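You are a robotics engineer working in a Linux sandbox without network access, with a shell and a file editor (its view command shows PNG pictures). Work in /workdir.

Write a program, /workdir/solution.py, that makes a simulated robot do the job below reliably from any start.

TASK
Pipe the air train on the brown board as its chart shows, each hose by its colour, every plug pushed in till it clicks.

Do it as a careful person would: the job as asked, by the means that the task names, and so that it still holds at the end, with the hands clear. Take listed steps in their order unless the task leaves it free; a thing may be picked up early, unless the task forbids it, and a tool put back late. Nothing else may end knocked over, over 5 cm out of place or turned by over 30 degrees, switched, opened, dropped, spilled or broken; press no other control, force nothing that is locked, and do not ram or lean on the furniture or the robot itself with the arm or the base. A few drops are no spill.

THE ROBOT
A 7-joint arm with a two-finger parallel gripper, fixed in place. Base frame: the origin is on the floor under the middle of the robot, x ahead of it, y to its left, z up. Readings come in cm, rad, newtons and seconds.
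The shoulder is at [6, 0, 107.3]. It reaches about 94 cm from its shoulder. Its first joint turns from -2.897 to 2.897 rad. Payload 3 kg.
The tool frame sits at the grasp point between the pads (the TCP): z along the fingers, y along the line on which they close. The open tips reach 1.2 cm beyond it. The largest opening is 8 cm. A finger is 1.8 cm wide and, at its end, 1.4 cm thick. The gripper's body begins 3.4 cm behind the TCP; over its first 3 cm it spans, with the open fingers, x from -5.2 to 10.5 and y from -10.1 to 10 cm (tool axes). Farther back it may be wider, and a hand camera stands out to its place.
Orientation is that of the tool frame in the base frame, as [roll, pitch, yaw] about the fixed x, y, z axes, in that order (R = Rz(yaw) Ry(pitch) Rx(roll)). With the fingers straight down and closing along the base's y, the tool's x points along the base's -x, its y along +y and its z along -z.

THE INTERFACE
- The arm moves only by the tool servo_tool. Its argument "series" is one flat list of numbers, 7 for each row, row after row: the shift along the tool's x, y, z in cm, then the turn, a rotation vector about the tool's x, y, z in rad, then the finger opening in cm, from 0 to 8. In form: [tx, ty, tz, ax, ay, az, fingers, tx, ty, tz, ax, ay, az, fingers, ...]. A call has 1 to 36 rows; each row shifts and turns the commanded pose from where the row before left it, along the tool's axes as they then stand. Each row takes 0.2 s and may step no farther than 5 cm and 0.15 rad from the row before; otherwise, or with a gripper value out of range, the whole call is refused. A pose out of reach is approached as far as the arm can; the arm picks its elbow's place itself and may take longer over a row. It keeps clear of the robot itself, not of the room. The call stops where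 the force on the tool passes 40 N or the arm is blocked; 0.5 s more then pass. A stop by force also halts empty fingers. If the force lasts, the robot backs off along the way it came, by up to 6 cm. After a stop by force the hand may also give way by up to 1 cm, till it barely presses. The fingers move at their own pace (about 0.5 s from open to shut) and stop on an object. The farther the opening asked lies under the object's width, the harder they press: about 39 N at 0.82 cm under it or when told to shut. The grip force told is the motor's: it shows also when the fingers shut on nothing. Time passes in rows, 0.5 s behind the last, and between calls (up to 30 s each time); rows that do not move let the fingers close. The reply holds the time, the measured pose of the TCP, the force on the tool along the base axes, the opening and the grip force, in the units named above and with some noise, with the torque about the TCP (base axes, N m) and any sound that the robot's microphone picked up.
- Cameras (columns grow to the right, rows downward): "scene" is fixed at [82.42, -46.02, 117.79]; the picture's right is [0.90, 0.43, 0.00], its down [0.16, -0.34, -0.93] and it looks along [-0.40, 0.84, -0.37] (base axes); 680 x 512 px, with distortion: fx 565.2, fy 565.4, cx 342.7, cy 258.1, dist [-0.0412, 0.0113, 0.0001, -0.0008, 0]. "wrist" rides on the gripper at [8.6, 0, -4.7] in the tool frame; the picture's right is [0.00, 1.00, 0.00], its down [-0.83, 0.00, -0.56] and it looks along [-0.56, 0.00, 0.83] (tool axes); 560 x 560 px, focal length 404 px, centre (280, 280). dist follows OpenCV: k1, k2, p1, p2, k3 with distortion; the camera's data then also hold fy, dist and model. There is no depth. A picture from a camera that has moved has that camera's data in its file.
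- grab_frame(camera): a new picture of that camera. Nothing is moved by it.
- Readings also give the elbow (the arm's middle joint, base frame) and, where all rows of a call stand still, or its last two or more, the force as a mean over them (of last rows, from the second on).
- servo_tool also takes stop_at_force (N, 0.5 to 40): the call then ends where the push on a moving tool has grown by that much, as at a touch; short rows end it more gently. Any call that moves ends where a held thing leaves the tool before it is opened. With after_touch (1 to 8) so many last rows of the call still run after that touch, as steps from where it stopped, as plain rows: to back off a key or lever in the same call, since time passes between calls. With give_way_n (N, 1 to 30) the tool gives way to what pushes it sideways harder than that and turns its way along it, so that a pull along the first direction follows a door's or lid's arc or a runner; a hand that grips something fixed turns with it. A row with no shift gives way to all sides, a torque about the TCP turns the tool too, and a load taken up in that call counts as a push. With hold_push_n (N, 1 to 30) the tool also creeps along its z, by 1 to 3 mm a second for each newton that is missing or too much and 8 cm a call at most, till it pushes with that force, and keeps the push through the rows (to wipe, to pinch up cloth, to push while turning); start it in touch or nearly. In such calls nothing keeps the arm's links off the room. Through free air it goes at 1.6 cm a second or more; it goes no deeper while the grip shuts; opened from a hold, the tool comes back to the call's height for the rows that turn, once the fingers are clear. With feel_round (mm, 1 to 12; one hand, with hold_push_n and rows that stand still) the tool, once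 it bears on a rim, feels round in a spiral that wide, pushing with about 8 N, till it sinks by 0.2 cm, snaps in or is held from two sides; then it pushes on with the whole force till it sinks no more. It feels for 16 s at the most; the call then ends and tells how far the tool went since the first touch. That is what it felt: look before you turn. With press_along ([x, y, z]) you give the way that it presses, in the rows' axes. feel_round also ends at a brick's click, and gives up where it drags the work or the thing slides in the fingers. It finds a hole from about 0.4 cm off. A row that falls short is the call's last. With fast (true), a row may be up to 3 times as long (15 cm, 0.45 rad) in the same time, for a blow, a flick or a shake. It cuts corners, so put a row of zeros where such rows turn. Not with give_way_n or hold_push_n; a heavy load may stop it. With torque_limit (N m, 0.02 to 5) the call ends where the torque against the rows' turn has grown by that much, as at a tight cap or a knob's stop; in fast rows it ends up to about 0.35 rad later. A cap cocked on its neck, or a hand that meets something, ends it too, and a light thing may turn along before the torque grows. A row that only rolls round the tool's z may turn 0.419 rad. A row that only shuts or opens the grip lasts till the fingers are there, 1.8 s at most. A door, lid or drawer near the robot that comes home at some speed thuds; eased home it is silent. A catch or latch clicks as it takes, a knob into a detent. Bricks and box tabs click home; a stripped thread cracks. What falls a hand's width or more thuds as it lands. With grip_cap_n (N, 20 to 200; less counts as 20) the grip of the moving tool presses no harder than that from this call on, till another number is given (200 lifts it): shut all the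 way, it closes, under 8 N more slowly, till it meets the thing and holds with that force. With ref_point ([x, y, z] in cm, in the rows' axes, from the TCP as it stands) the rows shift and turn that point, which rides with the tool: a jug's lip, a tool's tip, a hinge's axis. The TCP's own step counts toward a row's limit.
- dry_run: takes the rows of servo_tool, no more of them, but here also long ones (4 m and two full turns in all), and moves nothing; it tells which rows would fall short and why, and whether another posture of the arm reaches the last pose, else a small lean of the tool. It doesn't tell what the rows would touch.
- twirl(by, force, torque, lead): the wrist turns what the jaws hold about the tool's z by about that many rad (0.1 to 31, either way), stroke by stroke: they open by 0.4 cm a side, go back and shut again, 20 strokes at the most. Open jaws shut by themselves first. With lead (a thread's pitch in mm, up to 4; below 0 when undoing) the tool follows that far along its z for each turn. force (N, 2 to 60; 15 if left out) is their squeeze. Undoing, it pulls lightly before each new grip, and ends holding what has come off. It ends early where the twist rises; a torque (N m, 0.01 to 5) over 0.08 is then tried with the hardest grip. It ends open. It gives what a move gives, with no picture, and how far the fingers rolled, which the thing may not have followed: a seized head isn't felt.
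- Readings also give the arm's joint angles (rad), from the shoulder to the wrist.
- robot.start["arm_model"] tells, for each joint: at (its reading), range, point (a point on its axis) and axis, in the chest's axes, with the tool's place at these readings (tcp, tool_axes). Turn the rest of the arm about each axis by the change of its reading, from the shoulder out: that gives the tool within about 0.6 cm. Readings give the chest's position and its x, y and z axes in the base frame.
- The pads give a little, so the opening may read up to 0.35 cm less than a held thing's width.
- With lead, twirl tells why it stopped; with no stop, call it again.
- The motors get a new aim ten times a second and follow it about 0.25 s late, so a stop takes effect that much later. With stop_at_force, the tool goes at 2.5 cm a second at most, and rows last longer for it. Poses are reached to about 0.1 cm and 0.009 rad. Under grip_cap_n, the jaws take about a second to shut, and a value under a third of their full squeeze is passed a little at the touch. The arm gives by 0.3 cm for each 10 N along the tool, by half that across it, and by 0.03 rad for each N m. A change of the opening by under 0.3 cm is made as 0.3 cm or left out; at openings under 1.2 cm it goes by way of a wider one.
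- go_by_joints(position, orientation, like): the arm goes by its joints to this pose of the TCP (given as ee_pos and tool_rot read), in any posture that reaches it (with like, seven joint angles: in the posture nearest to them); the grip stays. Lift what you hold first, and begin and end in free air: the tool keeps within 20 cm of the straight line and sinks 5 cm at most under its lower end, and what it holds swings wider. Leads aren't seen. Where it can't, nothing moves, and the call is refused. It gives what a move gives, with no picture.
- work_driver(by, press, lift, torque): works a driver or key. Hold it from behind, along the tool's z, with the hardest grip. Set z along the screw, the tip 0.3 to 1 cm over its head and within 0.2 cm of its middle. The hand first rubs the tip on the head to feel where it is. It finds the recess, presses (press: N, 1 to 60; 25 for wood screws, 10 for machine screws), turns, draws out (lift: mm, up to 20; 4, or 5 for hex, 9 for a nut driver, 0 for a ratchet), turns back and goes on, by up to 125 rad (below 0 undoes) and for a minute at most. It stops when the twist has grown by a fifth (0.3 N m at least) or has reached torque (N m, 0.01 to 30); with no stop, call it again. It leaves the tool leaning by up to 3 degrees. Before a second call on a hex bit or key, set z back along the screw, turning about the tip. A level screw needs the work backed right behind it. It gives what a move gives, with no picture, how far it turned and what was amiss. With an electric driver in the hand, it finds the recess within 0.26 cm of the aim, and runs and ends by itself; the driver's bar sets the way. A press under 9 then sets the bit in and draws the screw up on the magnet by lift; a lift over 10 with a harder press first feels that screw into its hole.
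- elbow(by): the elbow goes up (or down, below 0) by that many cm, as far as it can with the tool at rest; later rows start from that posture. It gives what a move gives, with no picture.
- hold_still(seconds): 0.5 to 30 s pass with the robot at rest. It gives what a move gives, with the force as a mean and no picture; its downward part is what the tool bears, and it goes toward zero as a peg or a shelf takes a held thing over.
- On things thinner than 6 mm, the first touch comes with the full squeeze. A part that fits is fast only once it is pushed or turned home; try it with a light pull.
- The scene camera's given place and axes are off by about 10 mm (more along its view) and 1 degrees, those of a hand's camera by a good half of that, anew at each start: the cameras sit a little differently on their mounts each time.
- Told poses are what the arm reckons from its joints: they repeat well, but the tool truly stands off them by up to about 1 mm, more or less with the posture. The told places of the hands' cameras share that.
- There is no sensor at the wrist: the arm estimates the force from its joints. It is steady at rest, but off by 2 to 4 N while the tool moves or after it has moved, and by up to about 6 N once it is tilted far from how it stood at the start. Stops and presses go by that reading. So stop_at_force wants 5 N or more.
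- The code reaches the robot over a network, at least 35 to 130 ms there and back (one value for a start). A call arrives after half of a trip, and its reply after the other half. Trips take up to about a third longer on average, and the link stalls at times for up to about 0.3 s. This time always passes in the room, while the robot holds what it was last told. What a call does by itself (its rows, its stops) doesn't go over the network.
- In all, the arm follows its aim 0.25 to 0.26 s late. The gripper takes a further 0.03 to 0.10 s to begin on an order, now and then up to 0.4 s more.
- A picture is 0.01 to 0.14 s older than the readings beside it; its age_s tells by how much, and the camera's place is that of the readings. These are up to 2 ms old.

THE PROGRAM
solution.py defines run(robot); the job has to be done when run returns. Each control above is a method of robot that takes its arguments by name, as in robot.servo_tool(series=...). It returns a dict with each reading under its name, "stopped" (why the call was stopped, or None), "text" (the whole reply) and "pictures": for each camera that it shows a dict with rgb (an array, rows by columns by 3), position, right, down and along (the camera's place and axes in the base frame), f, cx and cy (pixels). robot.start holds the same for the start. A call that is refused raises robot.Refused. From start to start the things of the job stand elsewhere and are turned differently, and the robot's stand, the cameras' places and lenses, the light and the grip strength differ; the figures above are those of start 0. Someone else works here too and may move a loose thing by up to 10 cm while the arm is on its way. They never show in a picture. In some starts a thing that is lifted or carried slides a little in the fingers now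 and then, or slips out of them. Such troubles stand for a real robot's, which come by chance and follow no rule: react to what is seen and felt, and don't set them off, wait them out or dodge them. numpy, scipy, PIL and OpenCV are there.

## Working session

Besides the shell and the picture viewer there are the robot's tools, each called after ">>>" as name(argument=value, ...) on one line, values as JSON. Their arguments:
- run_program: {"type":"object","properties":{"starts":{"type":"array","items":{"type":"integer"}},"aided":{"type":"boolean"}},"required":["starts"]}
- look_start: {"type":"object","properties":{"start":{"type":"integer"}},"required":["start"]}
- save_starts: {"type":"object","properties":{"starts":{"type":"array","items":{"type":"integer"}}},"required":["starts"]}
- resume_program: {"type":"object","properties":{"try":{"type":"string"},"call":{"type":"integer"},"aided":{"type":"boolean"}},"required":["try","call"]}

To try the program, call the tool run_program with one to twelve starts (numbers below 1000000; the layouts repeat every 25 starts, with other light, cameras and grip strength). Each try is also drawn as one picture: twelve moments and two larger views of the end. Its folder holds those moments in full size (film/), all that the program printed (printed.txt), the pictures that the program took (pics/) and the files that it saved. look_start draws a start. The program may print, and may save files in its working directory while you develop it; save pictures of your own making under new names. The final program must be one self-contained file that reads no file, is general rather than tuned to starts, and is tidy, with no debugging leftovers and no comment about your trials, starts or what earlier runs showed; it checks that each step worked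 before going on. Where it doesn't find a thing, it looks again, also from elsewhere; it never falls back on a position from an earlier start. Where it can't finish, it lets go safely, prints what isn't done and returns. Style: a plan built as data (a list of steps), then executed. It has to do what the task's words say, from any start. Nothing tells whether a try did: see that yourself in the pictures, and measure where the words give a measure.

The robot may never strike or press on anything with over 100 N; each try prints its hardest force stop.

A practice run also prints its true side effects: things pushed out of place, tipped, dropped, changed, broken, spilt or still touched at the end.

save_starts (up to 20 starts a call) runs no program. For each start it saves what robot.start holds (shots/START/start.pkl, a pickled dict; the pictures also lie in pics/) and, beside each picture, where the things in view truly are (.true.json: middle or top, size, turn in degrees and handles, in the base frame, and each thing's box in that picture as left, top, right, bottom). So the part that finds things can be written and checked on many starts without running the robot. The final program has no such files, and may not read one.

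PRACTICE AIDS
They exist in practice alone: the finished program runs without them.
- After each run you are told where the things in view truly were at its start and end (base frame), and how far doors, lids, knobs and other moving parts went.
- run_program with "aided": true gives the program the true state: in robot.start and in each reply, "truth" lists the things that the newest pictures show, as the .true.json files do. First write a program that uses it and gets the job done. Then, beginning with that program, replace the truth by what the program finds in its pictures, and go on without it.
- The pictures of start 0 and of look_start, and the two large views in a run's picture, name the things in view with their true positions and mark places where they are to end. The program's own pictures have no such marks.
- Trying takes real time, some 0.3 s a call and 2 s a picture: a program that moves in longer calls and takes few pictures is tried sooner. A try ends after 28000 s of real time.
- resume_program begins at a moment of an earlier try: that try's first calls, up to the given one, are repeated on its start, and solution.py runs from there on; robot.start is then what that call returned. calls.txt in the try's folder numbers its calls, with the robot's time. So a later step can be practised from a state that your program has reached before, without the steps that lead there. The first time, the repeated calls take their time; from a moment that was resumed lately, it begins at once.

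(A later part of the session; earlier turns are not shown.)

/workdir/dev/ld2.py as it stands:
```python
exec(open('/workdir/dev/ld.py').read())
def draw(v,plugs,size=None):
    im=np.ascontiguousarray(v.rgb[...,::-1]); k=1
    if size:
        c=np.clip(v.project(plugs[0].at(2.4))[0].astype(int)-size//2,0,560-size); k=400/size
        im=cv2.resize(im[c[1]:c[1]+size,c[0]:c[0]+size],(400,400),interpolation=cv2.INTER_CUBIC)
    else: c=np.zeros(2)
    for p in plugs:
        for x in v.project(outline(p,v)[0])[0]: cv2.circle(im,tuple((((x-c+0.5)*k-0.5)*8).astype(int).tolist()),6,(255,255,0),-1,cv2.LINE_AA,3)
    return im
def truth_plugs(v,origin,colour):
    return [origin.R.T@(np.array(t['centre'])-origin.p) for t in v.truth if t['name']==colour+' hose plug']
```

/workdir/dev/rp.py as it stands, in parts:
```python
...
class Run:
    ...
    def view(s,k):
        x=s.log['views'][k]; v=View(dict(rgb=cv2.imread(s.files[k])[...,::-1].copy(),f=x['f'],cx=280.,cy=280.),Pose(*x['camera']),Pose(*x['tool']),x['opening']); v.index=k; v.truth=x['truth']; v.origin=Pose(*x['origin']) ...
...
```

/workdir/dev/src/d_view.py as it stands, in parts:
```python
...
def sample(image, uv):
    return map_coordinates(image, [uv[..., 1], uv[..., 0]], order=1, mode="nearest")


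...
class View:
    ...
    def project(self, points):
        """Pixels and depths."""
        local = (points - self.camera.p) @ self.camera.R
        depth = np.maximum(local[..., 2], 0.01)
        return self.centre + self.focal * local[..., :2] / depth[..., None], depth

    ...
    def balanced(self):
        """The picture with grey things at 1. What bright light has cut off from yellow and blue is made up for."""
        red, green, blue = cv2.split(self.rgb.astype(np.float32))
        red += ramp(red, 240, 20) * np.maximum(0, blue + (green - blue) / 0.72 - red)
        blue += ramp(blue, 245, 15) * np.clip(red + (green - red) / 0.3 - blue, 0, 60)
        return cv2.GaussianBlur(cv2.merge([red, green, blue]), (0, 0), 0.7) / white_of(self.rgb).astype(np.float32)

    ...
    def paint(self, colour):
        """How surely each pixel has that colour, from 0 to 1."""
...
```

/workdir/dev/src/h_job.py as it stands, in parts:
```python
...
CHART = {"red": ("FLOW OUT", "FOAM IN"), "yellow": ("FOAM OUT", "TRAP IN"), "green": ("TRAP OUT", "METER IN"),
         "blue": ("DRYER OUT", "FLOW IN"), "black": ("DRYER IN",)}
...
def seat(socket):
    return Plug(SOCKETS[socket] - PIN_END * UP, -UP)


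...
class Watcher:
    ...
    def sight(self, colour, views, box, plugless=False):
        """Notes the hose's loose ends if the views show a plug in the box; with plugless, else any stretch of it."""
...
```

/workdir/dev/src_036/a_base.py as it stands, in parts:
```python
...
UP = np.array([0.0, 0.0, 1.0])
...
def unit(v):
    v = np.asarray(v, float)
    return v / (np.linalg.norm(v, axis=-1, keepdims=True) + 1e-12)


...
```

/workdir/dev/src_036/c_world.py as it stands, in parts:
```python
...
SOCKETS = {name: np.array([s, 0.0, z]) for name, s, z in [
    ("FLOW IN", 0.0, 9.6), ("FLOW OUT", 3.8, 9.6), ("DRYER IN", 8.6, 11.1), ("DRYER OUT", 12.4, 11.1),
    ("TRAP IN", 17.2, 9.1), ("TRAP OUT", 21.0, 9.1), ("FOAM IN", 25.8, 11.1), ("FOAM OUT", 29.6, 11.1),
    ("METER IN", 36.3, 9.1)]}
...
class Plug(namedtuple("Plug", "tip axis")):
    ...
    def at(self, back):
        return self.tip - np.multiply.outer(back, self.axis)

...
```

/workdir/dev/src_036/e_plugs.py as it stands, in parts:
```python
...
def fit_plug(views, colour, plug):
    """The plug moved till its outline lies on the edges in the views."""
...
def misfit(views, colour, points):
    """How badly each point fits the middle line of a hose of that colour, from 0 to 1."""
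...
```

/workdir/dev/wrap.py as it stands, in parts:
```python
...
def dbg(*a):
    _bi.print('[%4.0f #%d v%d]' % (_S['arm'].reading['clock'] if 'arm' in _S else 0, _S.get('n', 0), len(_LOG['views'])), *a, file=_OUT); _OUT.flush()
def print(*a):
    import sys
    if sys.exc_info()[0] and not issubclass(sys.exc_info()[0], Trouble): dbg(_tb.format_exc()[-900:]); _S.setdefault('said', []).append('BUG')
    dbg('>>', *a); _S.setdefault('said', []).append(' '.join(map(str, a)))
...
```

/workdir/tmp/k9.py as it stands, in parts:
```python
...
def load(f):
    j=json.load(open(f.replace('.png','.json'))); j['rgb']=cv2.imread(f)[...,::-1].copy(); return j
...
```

```bash
cd /workdir && cat > tmp/k11.py <<'E'
exec(open('/workdir/dev/rp.py').read())
import sys
part=int(sys.argv[1])
runs=[d for d in sorted(glob.glob('/workdir/runs/028_*')+glob.glob('/workdir/runs/03[0257]_*')) if os.path.exists(d+'/log.pkl')][part::2]
out=[]
for d in runs:
    R=Run(d); n=len(R.log['views'])
    if 'all nine' not in open(d+'/dbg.txt').read()[-60:]: continue
    vs=[R.view(k) for k in range(n-15,n)]
    for g in range(5):
        views=vs[3*g:3*g+3]; aim=np.mean([v.camera.p[0]+v.camera.R[0,2]*30 for v in views[:1]])
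        c=min(CHART,key=lambda c:abs(np.mean([SOCKETS[s][0] for s in CHART[c]])-aim))
        for s in CHART[c]:
            use=[view for view in views if view.sight(seat(s).at(np.array([1.8, 4.5])))[2].all()]
            if len(use)<2: out.append((os.path.basename(d),c,s,len(use),*[np.nan]*5)); continue
            p=fit_plug(use,c,seat(s)); tr=sum([truth_plugs(v,v.origin,c) for v in views],[])
            t=min(tr,key=lambda t:abs(t[0]-SOCKETS[s][0])) if tr else np.full(3,np.nan)
            out.append((os.path.basename(d),c,s,len(use),p.tip[2]-seat(s).tip[2],np.degrees(np.arccos(-p.axis[2])),misfit(use,c,seat(s).at(np.linspace(2.0,3.8,4))).mean(),t[2]-seat(s).at(2.4)[2],n-15+3*g))
pickle.dump(out,open(f'/workdir/tmp/k11_{part}.pkl','wb'))
E
export OMP_NUM_THREADS=1 OPENBLAS_NUM_THREADS=1
(python tmp/k11.py 0 & python tmp/k11.py 1; wait)
cat > tmp/k12.py <<'E'
import pickle,numpy as np
np.set_printoptions(precision=2,suppress=True,linewidth=200)
o=pickle.load(open('/workdir/tmp/k11_0.pkl','rb'))+pickle.load(open('/workdir/tmp/k11_1.pkl','rb'))
for s in sorted({x[2] for x in o}):
    a=np.array([x[3:] for x in o if x[2]==s]); print(s,len(a),np.isnan(a[:,1]).sum(),'risen',np.nanpercentile(a[:,1],[0,10,50,90,100]),'true',np.nanpercentile(a[:,4],[0,50,100]))
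for x in o:
    if x[4]>0.1 or x[7]>0.14: print(x[:3],np.array(x[3:]))
E
python tmp/k12.py
```

```text
DRYER IN 38 0 risen [-0.19 -0.13 -0.08 -0.02  0.03] true [-0.13 -0.03  0.07]
DRYER OUT 38 0 risen [0.01 0.04 0.11 0.19 0.25] true [-0.13  0.01  0.24]
FLOW IN 38 0 risen [-0.01  0.03  0.1   0.15  0.21] true [-0.13 -0.03  0.08]
FLOW OUT 38 1 risen [-2.66 -0.26 -0.09 -0.02  0.1 ] true [-0.13 -0.02  0.07]
FOAM IN 38 0 risen [-0.21 -0.17 -0.07 -0.01  0.03] true [-0.08  0.05  0.17]
FOAM OUT 38 0 risen [-0.16 -0.11 -0.03  0.    0.05] true [-0.13 -0.03  0.07]
METER IN 38 0 risen [-0.14 -0.06  0.    0.06  0.12] true [-0.13 -0.03  0.07]
TRAP IN 38 0 risen [-0.28 -0.16 -0.07  0.02  0.06] true [-0.13  0.03  0.17]
TRAP OUT 38 0 risen [-3.06 -0.48 -0.03  0.04  0.09] true [-0.13 -0.    0.13]
('028_start25', 'red', 'FOAM IN') [ 3.   -0.06  1.69  0.04  0.15 89.  ]
('028_start25', 'yellow', 'TRAP IN') [ 3.   -0.05  1.42  0.04  0.15 92.  ]
('028_start25', 'blue', 'DRYER OUT') [ 3.    0.13  1.71  0.04  0.15 98.  ]
('028_start25', 'blue', 'FLOW IN') [ 3.    0.14  0.61  0.04  0.05 98.  ]
('028_start28', 'blue', 'DRYER OUT') [ 3.    0.11  1.53  0.04 -0.   93.  ]
('028_start28', 'blue', 'FLOW IN') [ 3.    0.1   0.26  0.04 -0.   93.  ]
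('028_start33', 'blue', 'DRYER OUT') [ 3.    0.16  1.03  0.04 -0.01 97.  ]
('028_start36', 'blue', 'DRYER OUT') [  3.     0.14   2.23   0.04   0.07 174.  ]
('028_start39', 'blue', 'DRYER OUT') [  3.     0.1    2.68   0.04   0.07 105.  ]
('030_start106', 'blue', 'FLOW IN') [  3.     0.13   2.61   0.04   0.08 119.  ]
('030_start111', 'blue', 'DRYER OUT') [  3.     0.25   1.65   0.04   0.01 102.  ]
('030_start111', 'blue', 'FLOW IN') [  3.     0.2    2.61   0.04   0.01 102.  ]
('032_start21', 'blue', 'DRYER OUT') [  3.     0.14   2.42   0.04  -0.02 114.  ]
('032_start21', 'blue', 'FLOW IN') [  3.     0.14   1.64   0.04  -0.02 114.  ]
('035_start24', 'blue', 'DRYER OUT') [ 3.    0.13  0.92  0.04  0.03 93.  ]
('035_start24', 'blue', 'FLOW IN') [ 3.    0.15  2.21  0.04  0.03 93.  ]
('035_start47', 'blue', 'DRYER OUT') [ 3.    0.19  1.22  0.04  0.12 93.  ]
('035_start47', 'blue', 'FLOW IN') [ 3.    0.15  0.67  0.04  0.02 93.  ]
('035_start72', 'blue', 'DRYER OUT') [ 3.    0.16  2.01  0.04  0.05 93.  ]
('037_start209', 'red', 'FOAM IN') [ 3.   -0.04  1.17  0.04  0.17 80.  ]
('037_start209', 'yellow', 'TRAP IN') [ 3.    0.02  1.77  0.04  0.17 83.  ]
('037_start209', 'green', 'METER IN') [ 3.    0.12  2.17  0.04  0.07 86.  ]
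('037_start209', 'blue', 'DRYER OUT') [ 3.    0.19  2.03  0.04  0.17 89.  ]
('037_start209', 'blue', 'FLOW IN') [ 3.    0.21  0.56  0.04  0.07 89.  ]
('037_start212', 'blue', 'FLOW IN') [  3.     0.14   1.13   0.04   0.04 101.  ]
('037_start214', 'blue', 'FLOW IN') [  3.     0.13   1.71   0.04  -0.02 103.  ]
('037_start218', 'blue', 'DRYER OUT') [ 3.    0.12  0.84  0.04 -0.02 97.  ]
('037_start218', 'blue', 'FLOW IN') [ 3.    0.12  1.29  0.04 -0.02 97.  ]
('028_start29', 'blue', 'DRYER OUT') [  3.     0.21   0.93   0.04   0.07 113.  ]
('028_start29', 'blue', 'FLOW IN') [  3.     0.14   1.37   0.04  -0.03 113.  ]
('028_start35', 'blue', 'DRYER OUT') [  3.     0.13   1.43   0.04   0.03 145.  ]
('028_start37', 'blue', 'DRYER OUT') [  3.     0.1    1.5    0.04   0.06 120.  ]
('028_start37', 'blue', 'FLOW IN') [  3.     0.17   2.5    0.04   0.06 120.  ]
('028_start51', 'blue', 'DRYER OUT') [ 3.    0.23  0.75  0.04  0.24 89.  ]
('030_start104', 'blue', 'DRYER OUT') [  3.     0.19   3.14   0.04   0.05 102.  ]
('030_start104', 'blue', 'FLOW IN') [  3.     0.11   2.01   0.04  -0.05 102.  ]
('030_start110', 'blue', 'FLOW IN') [  3.     0.14   1.43   0.04   0.02 107.  ]
('035_start22', 'blue', 'DRYER OUT') [  3.     0.12   1.06   0.04  -0.   101.  ]
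('035_start46', 'blue', 'DRYER OUT') [  3.     0.16   0.75   0.04   0.08 117.  ]
('035_start46', 'blue', 'FLOW IN') [  3.     0.12   0.5    0.04  -0.02 117.  ]
('037_start206', 'blue', 'DRYER OUT') [  3.     0.11   1.43   0.04   0.08 145.  ]
('037_start210', 'blue', 'DRYER OUT') [  3.     0.12   0.77   0.04   0.13 102.  ]
('037_start213', 'blue', 'DRYER OUT') [ 3.    0.16  1.68  0.04 -0.03 90.  ]
('037_start213', 'blue', 'FLOW IN') [ 3.    0.1   0.15  0.04 -0.03 90.  ]
('037_start217', 'red', 'FOAM IN') [  3.    -0.1    1.62   0.04   0.17 124.  ]
('037_start219', 'blue', 'FLOW IN') [  3.     0.11   1.29   0.04  -0.05 216.  ]
```

```bash
cd /workdir && cat > tmp/k13.py <<'E'
exec(open('/workdir/dev/rp.py').read())
rows=[]
for run,ks in [('037_start217',(28,29,30)),('037_start217',(124,125,126)),('037_start217',(127,128,129))]:
    R=Run(run); ims=[]
    for k in ks:
        v=R.view(k); c=v.project(SOCKETS['FOAM IN']+UP*1.5)[0].astype(int); s=50
        ims.append(cv2.resize(v.rgb[c[1]-s:c[1]+s,c[0]-s:c[0]+s,::-1],(450,450),interpolation=cv2.INTER_CUBIC)[::-1,::-1])
    rows.append(np.hstack(ims))
cv2.imwrite('/workdir/tmp/m.png',np.vstack(rows))
R=Run('037_start217')
for k in (29,126): print([t for t in R.log['views'][k]['truth'] if t['name']=='red hose plug'])
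E
python tmp/k13.py
```

```text
[{'name': 'red hose plug', 'centre': [46.4, 32.3, 86.1], 'size': [1.5, 1.5, 4.8], 'yaw': 94.0, 'tilt': 1, 'foot_top_z': [83.7, 88.5]}, {'name': 'red hose plug', 'centre': [38.8, 32.6, 78.5], 'size': [1.5, 1.5, 4.8], 'yaw': 91.0, 'tilt': 6, 'foot_top_z': [76.1, 81.0]}]
[{'name': 'red hose plug', 'centre': [46.4, 32.3, 86.4], 'size': [1.5, 1.5, 4.8], 'yaw': 112.0, 'tilt': 2, 'foot_top_z': [84.0, 88.8]}, {'name': 'red hose plug', 'centre': [30.9, 47.8, 84.6], 'size': [1.5, 1.5, 4.8], 'yaw': 173.0, 'tilt': 2, 'foot_top_z': [82.2, 87.1]}]
```

View /workdir/tmp/m.png

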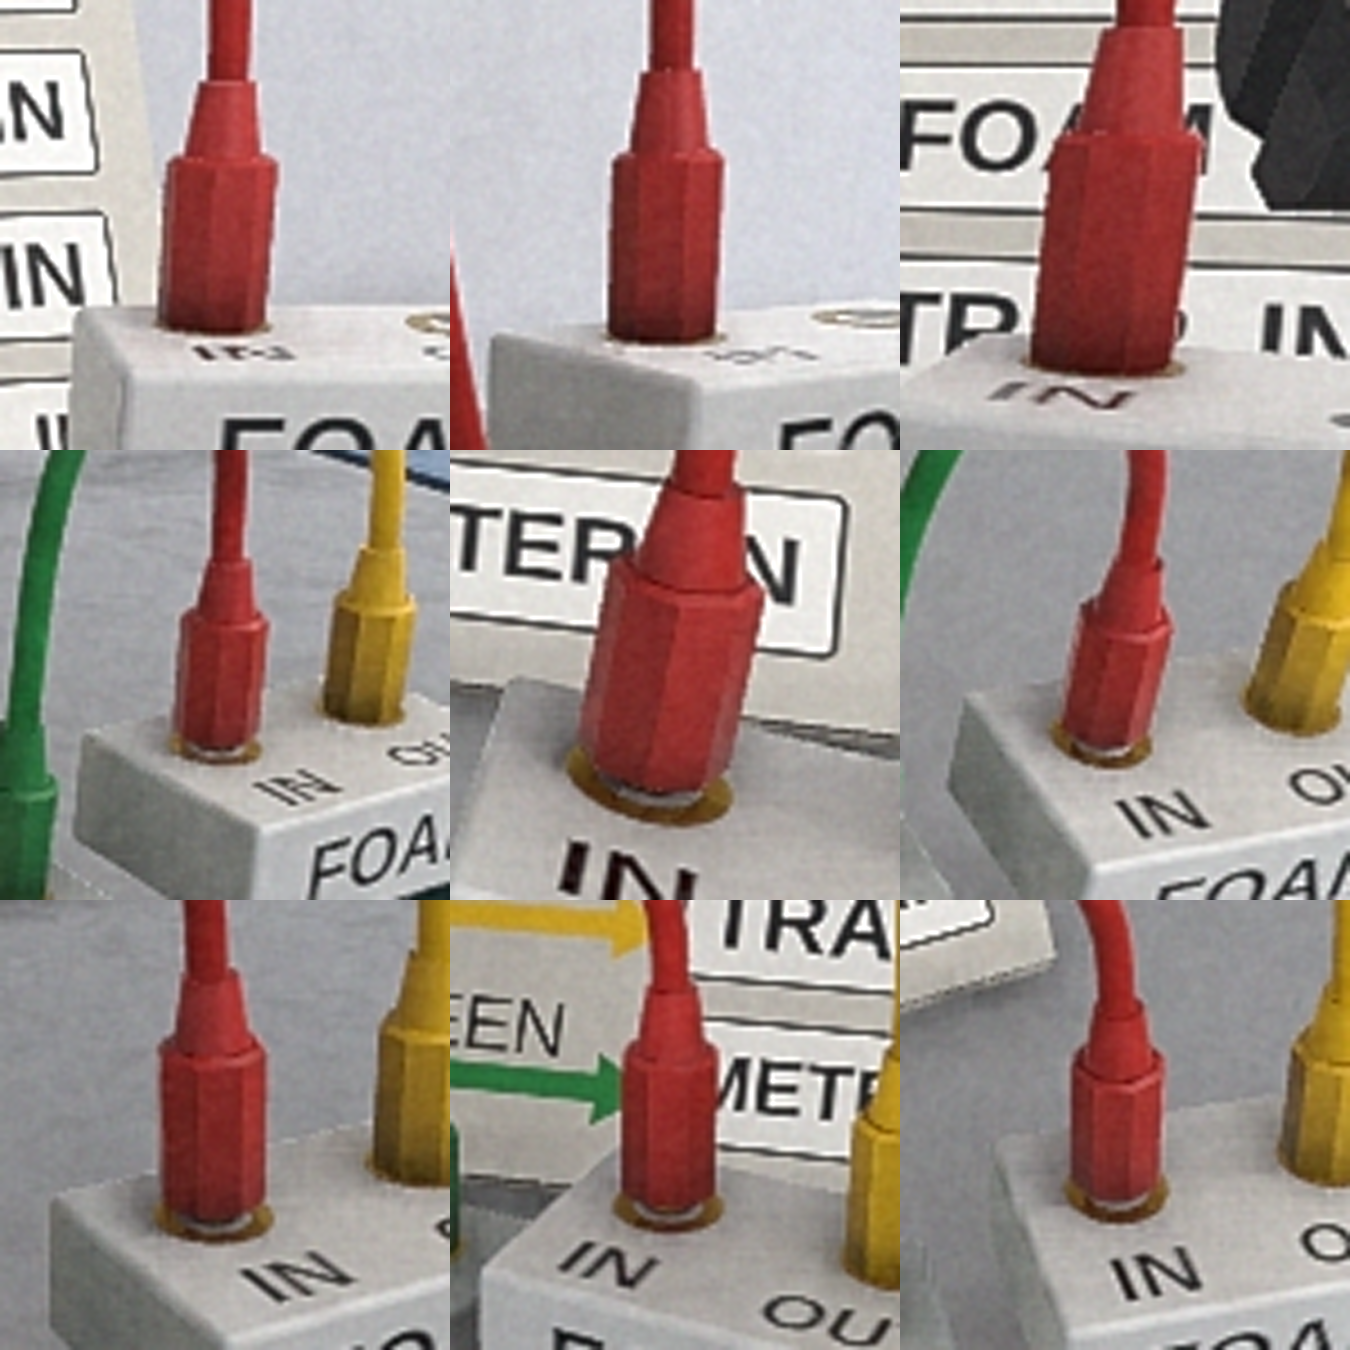

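```bash
cd /workdir && cat > tmp/k14.py <<'E'
exec(open('/workdir/dev/rp.py').read())
import sys
part=int(sys.argv[1])
runs=[d for d in sorted(glob.glob('/workdir/runs/028_*')+glob.glob('/workdir/runs/03[0257]_*')) if os.path.exists(d+'/log.pkl')][part::2]
out=[]
for d in runs:
    R=Run(d); n=len(R.log['views'])
    if 'all nine' not in open(d+'/dbg.txt').read()[-60:]: continue
    for g in range(5):
        views=[R.view(k) for k in range(n-15+3*g,n-12+3*g)]; aim=np.mean([v.camera.p[0]+v.camera.R[0,2]*30 for v in views[:1]])
        c=min(CHART,key=lambda c:abs(np.mean([SOCKETS[s][0] for s in CHART[c]])-aim))
        for s in CHART[c]:
            for v in views:
                if not v.sight(seat(s).at(np.array([1.8, 4.5])))[2].all(): continue
                to=unit((v.camera.p-SOCKETS[s])*[1,1,0]); side=np.cross(UP,to)
                a=np.linspace(-0.5,0.5,7); h=np.arange(-0.8,1.51,0.025)
                pts=SOCKETS[s]+0.74*(np.cos(a)[:,None]*to+np.sin(a)[:,None]*side)+h[:,None,None]*UP
                uv=v.project(pts)[0]
                rgb=np.stack([sample(v.balanced[...,k],uv) for k in range(3)],-1)
                out.append(dict(run=os.path.basename(d),c=c,s=s,k=v.index,rgb=rgb,paint=sample(v.paint(c),uv),slope=np.degrees(np.arcsin(unit(v.camera.p-SOCKETS[s])[2])),dist=np.linalg.norm(v.camera.p-SOCKETS[s])))
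pickle.dump(out,open(f'/workdir/tmp/k14_{part}.pkl','wb'))
E
export OMP_NUM_THREADS=1 OPENBLAS_NUM_THREADS=1
(python tmp/k14.py 0 & python tmp/k14.py 1; wait)
cat > tmp/k15.py <<'E'
import pickle,numpy as np,cv2
np.set_printoptions(precision=2,suppress=True,linewidth=200)
o=pickle.load(open('/workdir/tmp/k14_0.pkl','rb'))+pickle.load(open('/workdir/tmp/k14_1.pkl','rb'))
h=np.arange(-0.8,1.51,0.025); rows=[]
for c in ['red','yellow','green','blue','black']:
    x=[e for e in o if e['c']==c]; x.sort(key=lambda e:(e['run']=='037_start217',e['run'],e['s']))
    im=np.stack([np.median(e['rgb'],1) for e in x],1)[::-1]
    im=cv2.resize(np.clip(im*170,0,255).astype(np.uint8)[...,::-1],(1400,len(h)*2),interpolation=cv2.INTER_NEAREST)
    im[(len(h)-1-32)*2,::6]=255; rows.append(im)
    foot=np.array([h[np.flatnonzero(np.median(e['paint'],1)[:len(h)-20]<0.5).max(initial=0)] for e in x])
    g={}
    for e,f in zip(x,foot): g.setdefault((e['run'],e['s']),[]).append(f)
    m={k:np.median(v) for k,v in g.items()}
    print(c,np.percentile(foot,[0,5,50,95,100]),'per plug',np.percentile(list(m.values()),[0,5,50,95,100]),[(k,np.array(g[k])) for k in sorted(m,key=m.get)[-2:]], np.percentile([e['slope'] for e in x],[0,50,100]))
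cv2.imwrite('/workdir/tmp/m.png',np.vstack(rows))
E
python tmp/k15.py
```

```text
red [-0.12 -0.02  0.13  0.28  0.43] per plug [-0.12  0.    0.13  0.29  0.38] [(('028_start25', 'FOAM IN'), array([0.3 , 0.35, 0.4 ])), (('030_start111', 'FOAM IN'), array([0.38, 0.35, 0.43]))] [ 3.02 29.18 49.82]
yellow [-0.32 -0.1  -0.02  0.05  0.1 ] per plug [-0.3  -0.08 -0.02  0.05  0.08] [(('037_start209', 'FOAM OUT'), array([-0.02,  0.05,  0.05])), (('028_start33', 'FOAM OUT'), array([0.08, 0.1 , 0.03]))] [22.53 28.43 45.66]
green [-0.07  0.05  0.13  0.23  0.33] per plug [0.   0.05 0.13 0.23 0.28] [(('037_start209', 'TRAP OUT'), array([0.25, 0.18, 0.28])), (('028_start29', 'TRAP OUT'), array([0.23, 0.33, 0.28]))] [23.38 27.99 44.21]
blue [0.   0.03 0.1  0.23 0.28] per plug [0.03 0.04 0.1  0.23 0.25] [(('030_start104', 'DRYER OUT'), array([0.25, 0.28, 0.2 ])), (('030_start111', 'DRYER OUT'), array([0.25, 0.28, 0.23]))] [22.89 28.99 45.69]
black [-0.15 -0.1   0.    0.08  0.18] per plug [-0.12 -0.07  0.    0.08  0.1 ] [(('037_start209', 'DRYER IN'), array([0.05, 0.08, 0.1 ])), (('028_start25', 'DRYER IN'), array([0.1 , 0.05, 0.18]))] [26.64 28.78 43.83]
```

View /workdir/tmp/m.png

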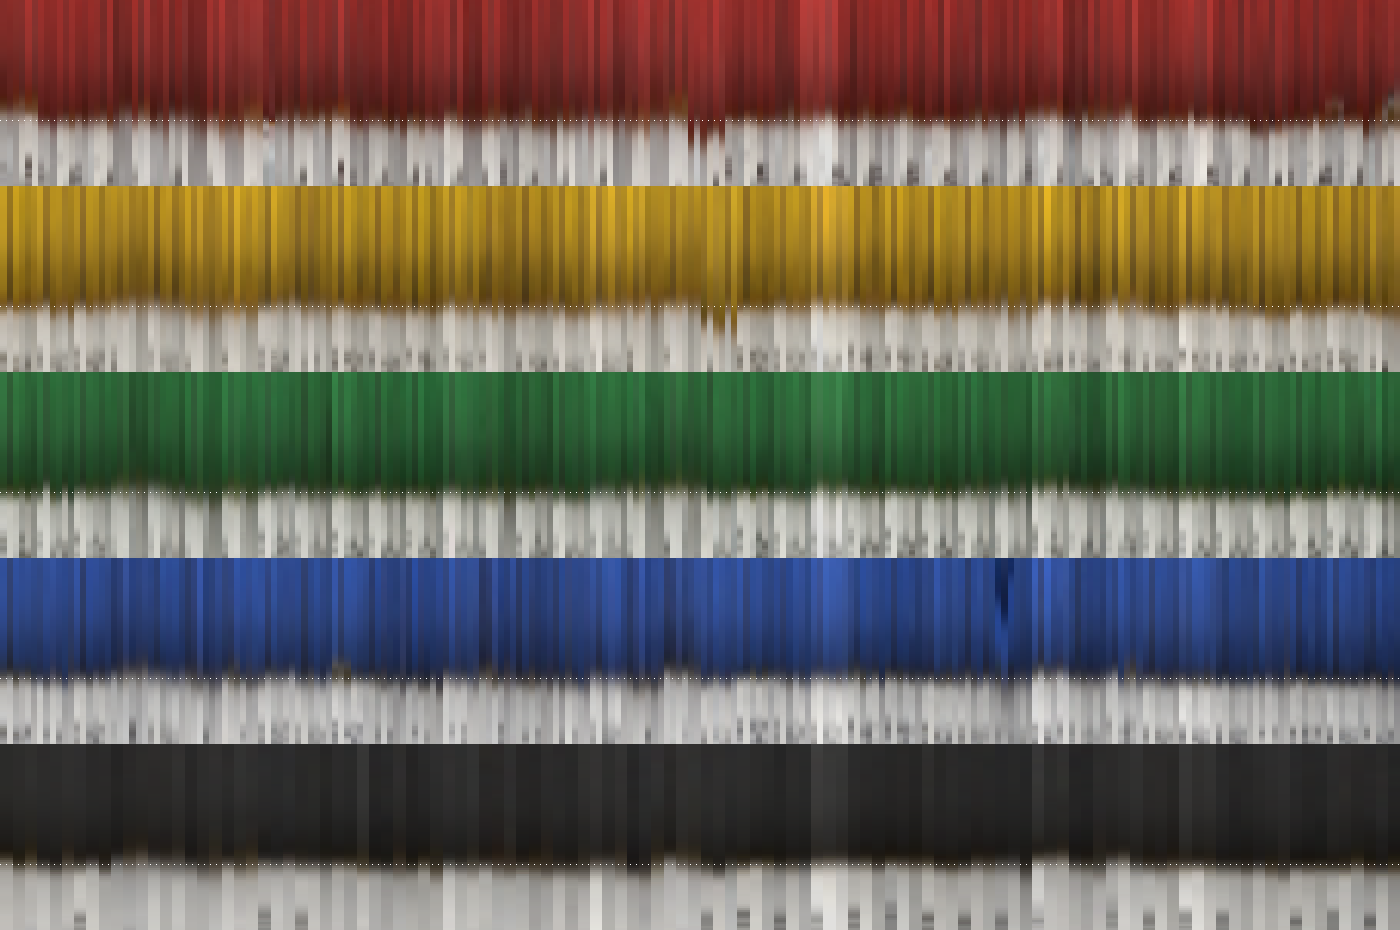

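```bash
cd /workdir; ls; wc -l dev/src/*; cat dev/build.sh; cat dev/wrap.py
```

```text
__pycache__
dev
pics
runs
shots
solution.py
start0
tmp
    74 dev/src/a_base.py
   117 dev/src/b_kin.py
   115 dev/src/c_world.py
   199 dev/src/d_view.py
   344 dev/src/e_plugs.py
   210 dev/src/f_arm.py
   131 dev/src/g_grasp.py
   180 dev/src/h_job.py
   299 dev/src/i_choose.py
   230 dev/src/j_work.py
  1899 total
#!/bin/sh
cd /workdir; cat dev/src/[a-z]_*.py > solution.py; [ "$1" = final ] || cat dev/wrap.py >> solution.py; python3 -m py_compile solution.py && wc -l solution.py


# ======== development wrapper (not part of the final program)
import pickle as _pk, time as _tm, traceback as _tb, builtins as _bi
np.set_printoptions(precision=2, suppress=True, linewidth=200)
_LOG = {'views': [], 'events': [], 'joints': []}
_OUT = open('dbg.txt', 'w')
_S = {}
def dbg(*a):
    _bi.print('[%4.0f #%d v%d]' % (_S['arm'].reading['clock'] if 'arm' in _S else 0, _S.get('n', 0), len(_LOG['views'])), *a, file=_OUT); _OUT.flush()
def print(*a):
    import sys
    if sys.exc_info()[0] and not issubclass(sys.exc_info()[0], Trouble): dbg(_tb.format_exc()[-900:]); _S.setdefault('said', []).append('BUG')
    dbg('>>', *a); _S.setdefault('said', []).append(' '.join(map(str, a)))
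class _Spy:
    def __init__(s, r): s._r = r; s.start = r.start; s.Refused = r.Refused
    def __getattr__(s, name):
        f = getattr(s._r, name)
        def g(**kw):
            q0 = _S.get('q')
            try: rep = f(**kw)
            except s.Refused as e:
                _LOG['joints'].append((q0, kw, None)); dbg('   refused', np.array(q0 or 0), np.array(kw.get('like', 0))); raise
            _S['n'] = _S.get('n', 0) + 1; _S['q'] = rep.get('joint angles', q0)
            if name == 'go_by_joints':
                _LOG['joints'].append((q0, kw, _S['q']))
                if np.abs(np.array(_S['q']) - kw['like']).max() > 0.3: dbg('   other posture', np.array(kw['like']), np.array(_S['q']))
            if rep.get('truth'): _S['truth'] = rep['truth']
            h = [l for l in rep['text'].split('\n') if l.startswith('heard')]
            st = rep.get('stopped') or ''
            if (h and h != ['heard: snap']) or (st and 'sank and bears' not in st and not ('as much as was asked' in st and _S.get('ins'))): dbg('   !', name, h, st[:110], rep.get('force'), 'w', rep.get('opening'))
            return rep
        return g
def _wrap(cls, name, after, before=None):
    f = getattr(cls, name)
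    def g(self, *a, **k):
        if before: before(self, a)
        t = _tm.process_time(); r = f(self, *a, **k); after(self, r, a, _tm.process_time() - t); return r
    setattr(cls, name, g)
def _tr(colour):
    o = _S['arm'].origin
    return [(o.R.T @ (np.array(t['centre']) - o.p)).round(1).tolist() for t in _S.get('truth', []) if t['name'] == colour + ' hose plug']
def _state(job): return dict(seated=set(job.seated), ends={c: [(e.plug and tuple(e.plug), e.line) for e in es] for c, es in job.ends.items()}, hanging=dict(job.hanging), arches=dict(job.arm.arches), under=set(job.under), awkward2={c: list(x) for c, x in job.awkward.items()}, tried={c: list(x) for c, x in job.tried.items()}, origin=tuple(job.arm.origin), mount=tuple(job.arm.mount), offsets=[tuple(x) for x in job.arm.camera_offsets[-5:]], n=_S.get('n'), v=len(_LOG['views']), q=job.arm.joints, opening=job.arm.opening, reading={k: job.arm.reading[k] for k in ('ee_pos', 'tool_rot', 'joint angles', 'opening')})
def _v(s, v, a, t):
    _S['arm'] = s; v.index = len(_LOG['views']); _LOG['views'].append(dict(camera=tuple(v.camera), tool=tuple(v.tool), opening=v.opening, origin=tuple(s.origin), truth=_S.get('truth'), f=v.focal))
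_wrap(Arm, 'view', _v)
_wrap(Job, 'measure_board', lambda s, r, a, t: dbg('board', s.arm.origin.p, 'shoulder', s.arm.kinematics.shoulder, 'mount', s.arm.mount.p))
def _e(e): return (e.plug and (e.plug.at(2.4).round(1).tolist(), e.plug.axis.round(2).tolist()), len(e.line), e.plug and abs(e.plug.axis[2]) < 0.5 and e.hang[::2].round(1).tolist())
def _sg(s, r, a, t): _LOG['events'].append(('sight', a[0], [v.index for v in a[1]], a[2], _state(s)))
_wrap(Job, 'sight', _sg)
def _lo(s, r, a, t):
    _LOG['events'].append(('located', a[0], [v.index for v in r], _state(s)))
    es = s.ends[a[0]]; tr = _tr(a[0])
    err = [round(float(min([np.linalg.norm(e.plug.at(2.4) - x) for x in tr], default=-1)), 1) for e in es if e.plug]
    dbg('located', a[0], [v.index for v in r], *map(_e, es), 'err', err, *(['truth', tr] if len(err) < len(s.free_sockets(a[0])) or max(err) > 0.35 else []))
_wrap(Job, 'locate', _lo, lambda s, a: _LOG['events'].append(('locate', a[0], _state(s))))
_wrap(Job, 'find_hoses', lambda s, r, a, t: dbg('survey', {c: [(bool(e.plug), len(e.line)) for e in es] for c, es in s.ends.items()}, s.under))
def _pk_(s, r, a, t):
    if not r and t > 8: dbg(' no pick %.0fs' % t)
    if r: dbg(' pick', r.plug.at(2.4), 'way', r.grasp.way, 'skew', r.skew, 'slant %.0f' % np.degrees(np.arcsin(skewed(r.plug, r.grasp.way, r.skew).axis @ r.grasp.pose.R[:, 2])), r.grasp.opening, 'room %.1f' % r.grasp.room(s.obstacles()), 'hose %.2f' % min(r.grasp.hose_room(e.line[:12]) for e in s.ends[a[0]]), r.socket, '%.0f' % np.degrees(r.yaw), r.hang if r.hang is not None else '', '%.0fs' % t)
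_wrap(Job, 'choose_pick', _pk_)
_wrap(Job, 'choose_reseat', lambda s, r, a, t: dbg(' RESEAT', s.awkward[a[0]][-1], r and (r.out_of, r.grasp.way, r.hang, r.socket, '%.0f' % np.degrees(r.yaw), hanging_place(r.socket, r.yaw, r.hang)), '%.0fs' % t))
_wrap(Job, 'choose_move', lambda s, r, a, t: dbg(' MOVE arc', r[0].arc, r[0].point, 'z', r[1].pose.R[:, 2], 'by', r[3][-1].p - r[1].pose.p, 'turn %.0f' % np.degrees(Rot.from_matrix(r[3][-1].R @ r[1].pose.R.T).as_rotvec()[2]), 'top %.0f' % max(x.p[2] for x in r[3]), '%.0fs' % t))
_fh = fit_held
def fit_held(v, e):
    r = _fh(v, e); _S['fit'] = (r[0].moved(inverse(v.tool)), r[1]); return r
def _ih(s, r, a, t):
    _LOG['events'].append(('held', a[0], len(_LOG['views']) - 1, tuple(a[1]), tuple(r)))
    d = r.tip - a[1].tip; th = lambda p: np.degrees(np.arctan2(p.axis[2], p.axis[0]))
    if (np.linalg.norm(d) > 0.25 or abs(th(r) - th(a[1])) > 1.5 or _S['fit'][1] < 28) and s.arm.pose.p[2] > 11: dbg('   held change', d, 'th %.1f>%.1f (%.1f) sharp %.0f' % (th(a[1]), th(r), th(_S['fit'][0]), _S['fit'][1]), 'w', s.arm.width)
_wrap(Job, 'in_hand', _ih)
def _tk(s, r, a, t): _S['ins'] = (r, a[1].socket, a[1].yaw); _S['tips'] = []
_wrap(Job, 'take', _tk)
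def _sv(s, r, a, t):
    if _S.get('ins') and s.opening == 0:
        held = Plug(*[e for e in _LOG['events'] if e[0] == 'held'][-1][4]); p = held.moved(s.pose); x = p.tip - SOCKETS[_S['ins'][1]]
        if x[2] < 0.15: _S['tips'].append(x)
    elif s.opening and _S.get('ins'):
        r = _S['ins']; T = _S['tips']; _S['ins'] = None
        dbg('  into', r[1], 'depths', np.array([-x[2] for x in T]), 'off', T and np.array([T[-1] @ heading(r[2] - np.pi / 2), T[-1] @ heading(r[2])]))
_wrap(Arm, 'servo', _sv)
def _st(s, r, a, t):
    if r is not True and r is not np.True_ and (r is not None or len(s.seated) == 9): dbg('   stands?', a[0], a[1], r, [v.index for v in a[2]])
_wrap(Job, 'stands', _st)
_run = run
def run(robot):
    _LOG['start'] = {k: v for k, v in robot.start.items() if k not in ('pictures', 'truth')}
    try: _run(_Spy(robot))
    except Exception: dbg(_tb.format_exc()); _S.setdefault('said', []).append('CRASH ' + _tb.format_exc()[-300:])
    _pk.dump(_LOG, open('log.pkl', 'wb'))
    _bi.print(' | '.join(x for x in _S.get('said', []) if 'clicked into' not in x)[-300:])
```

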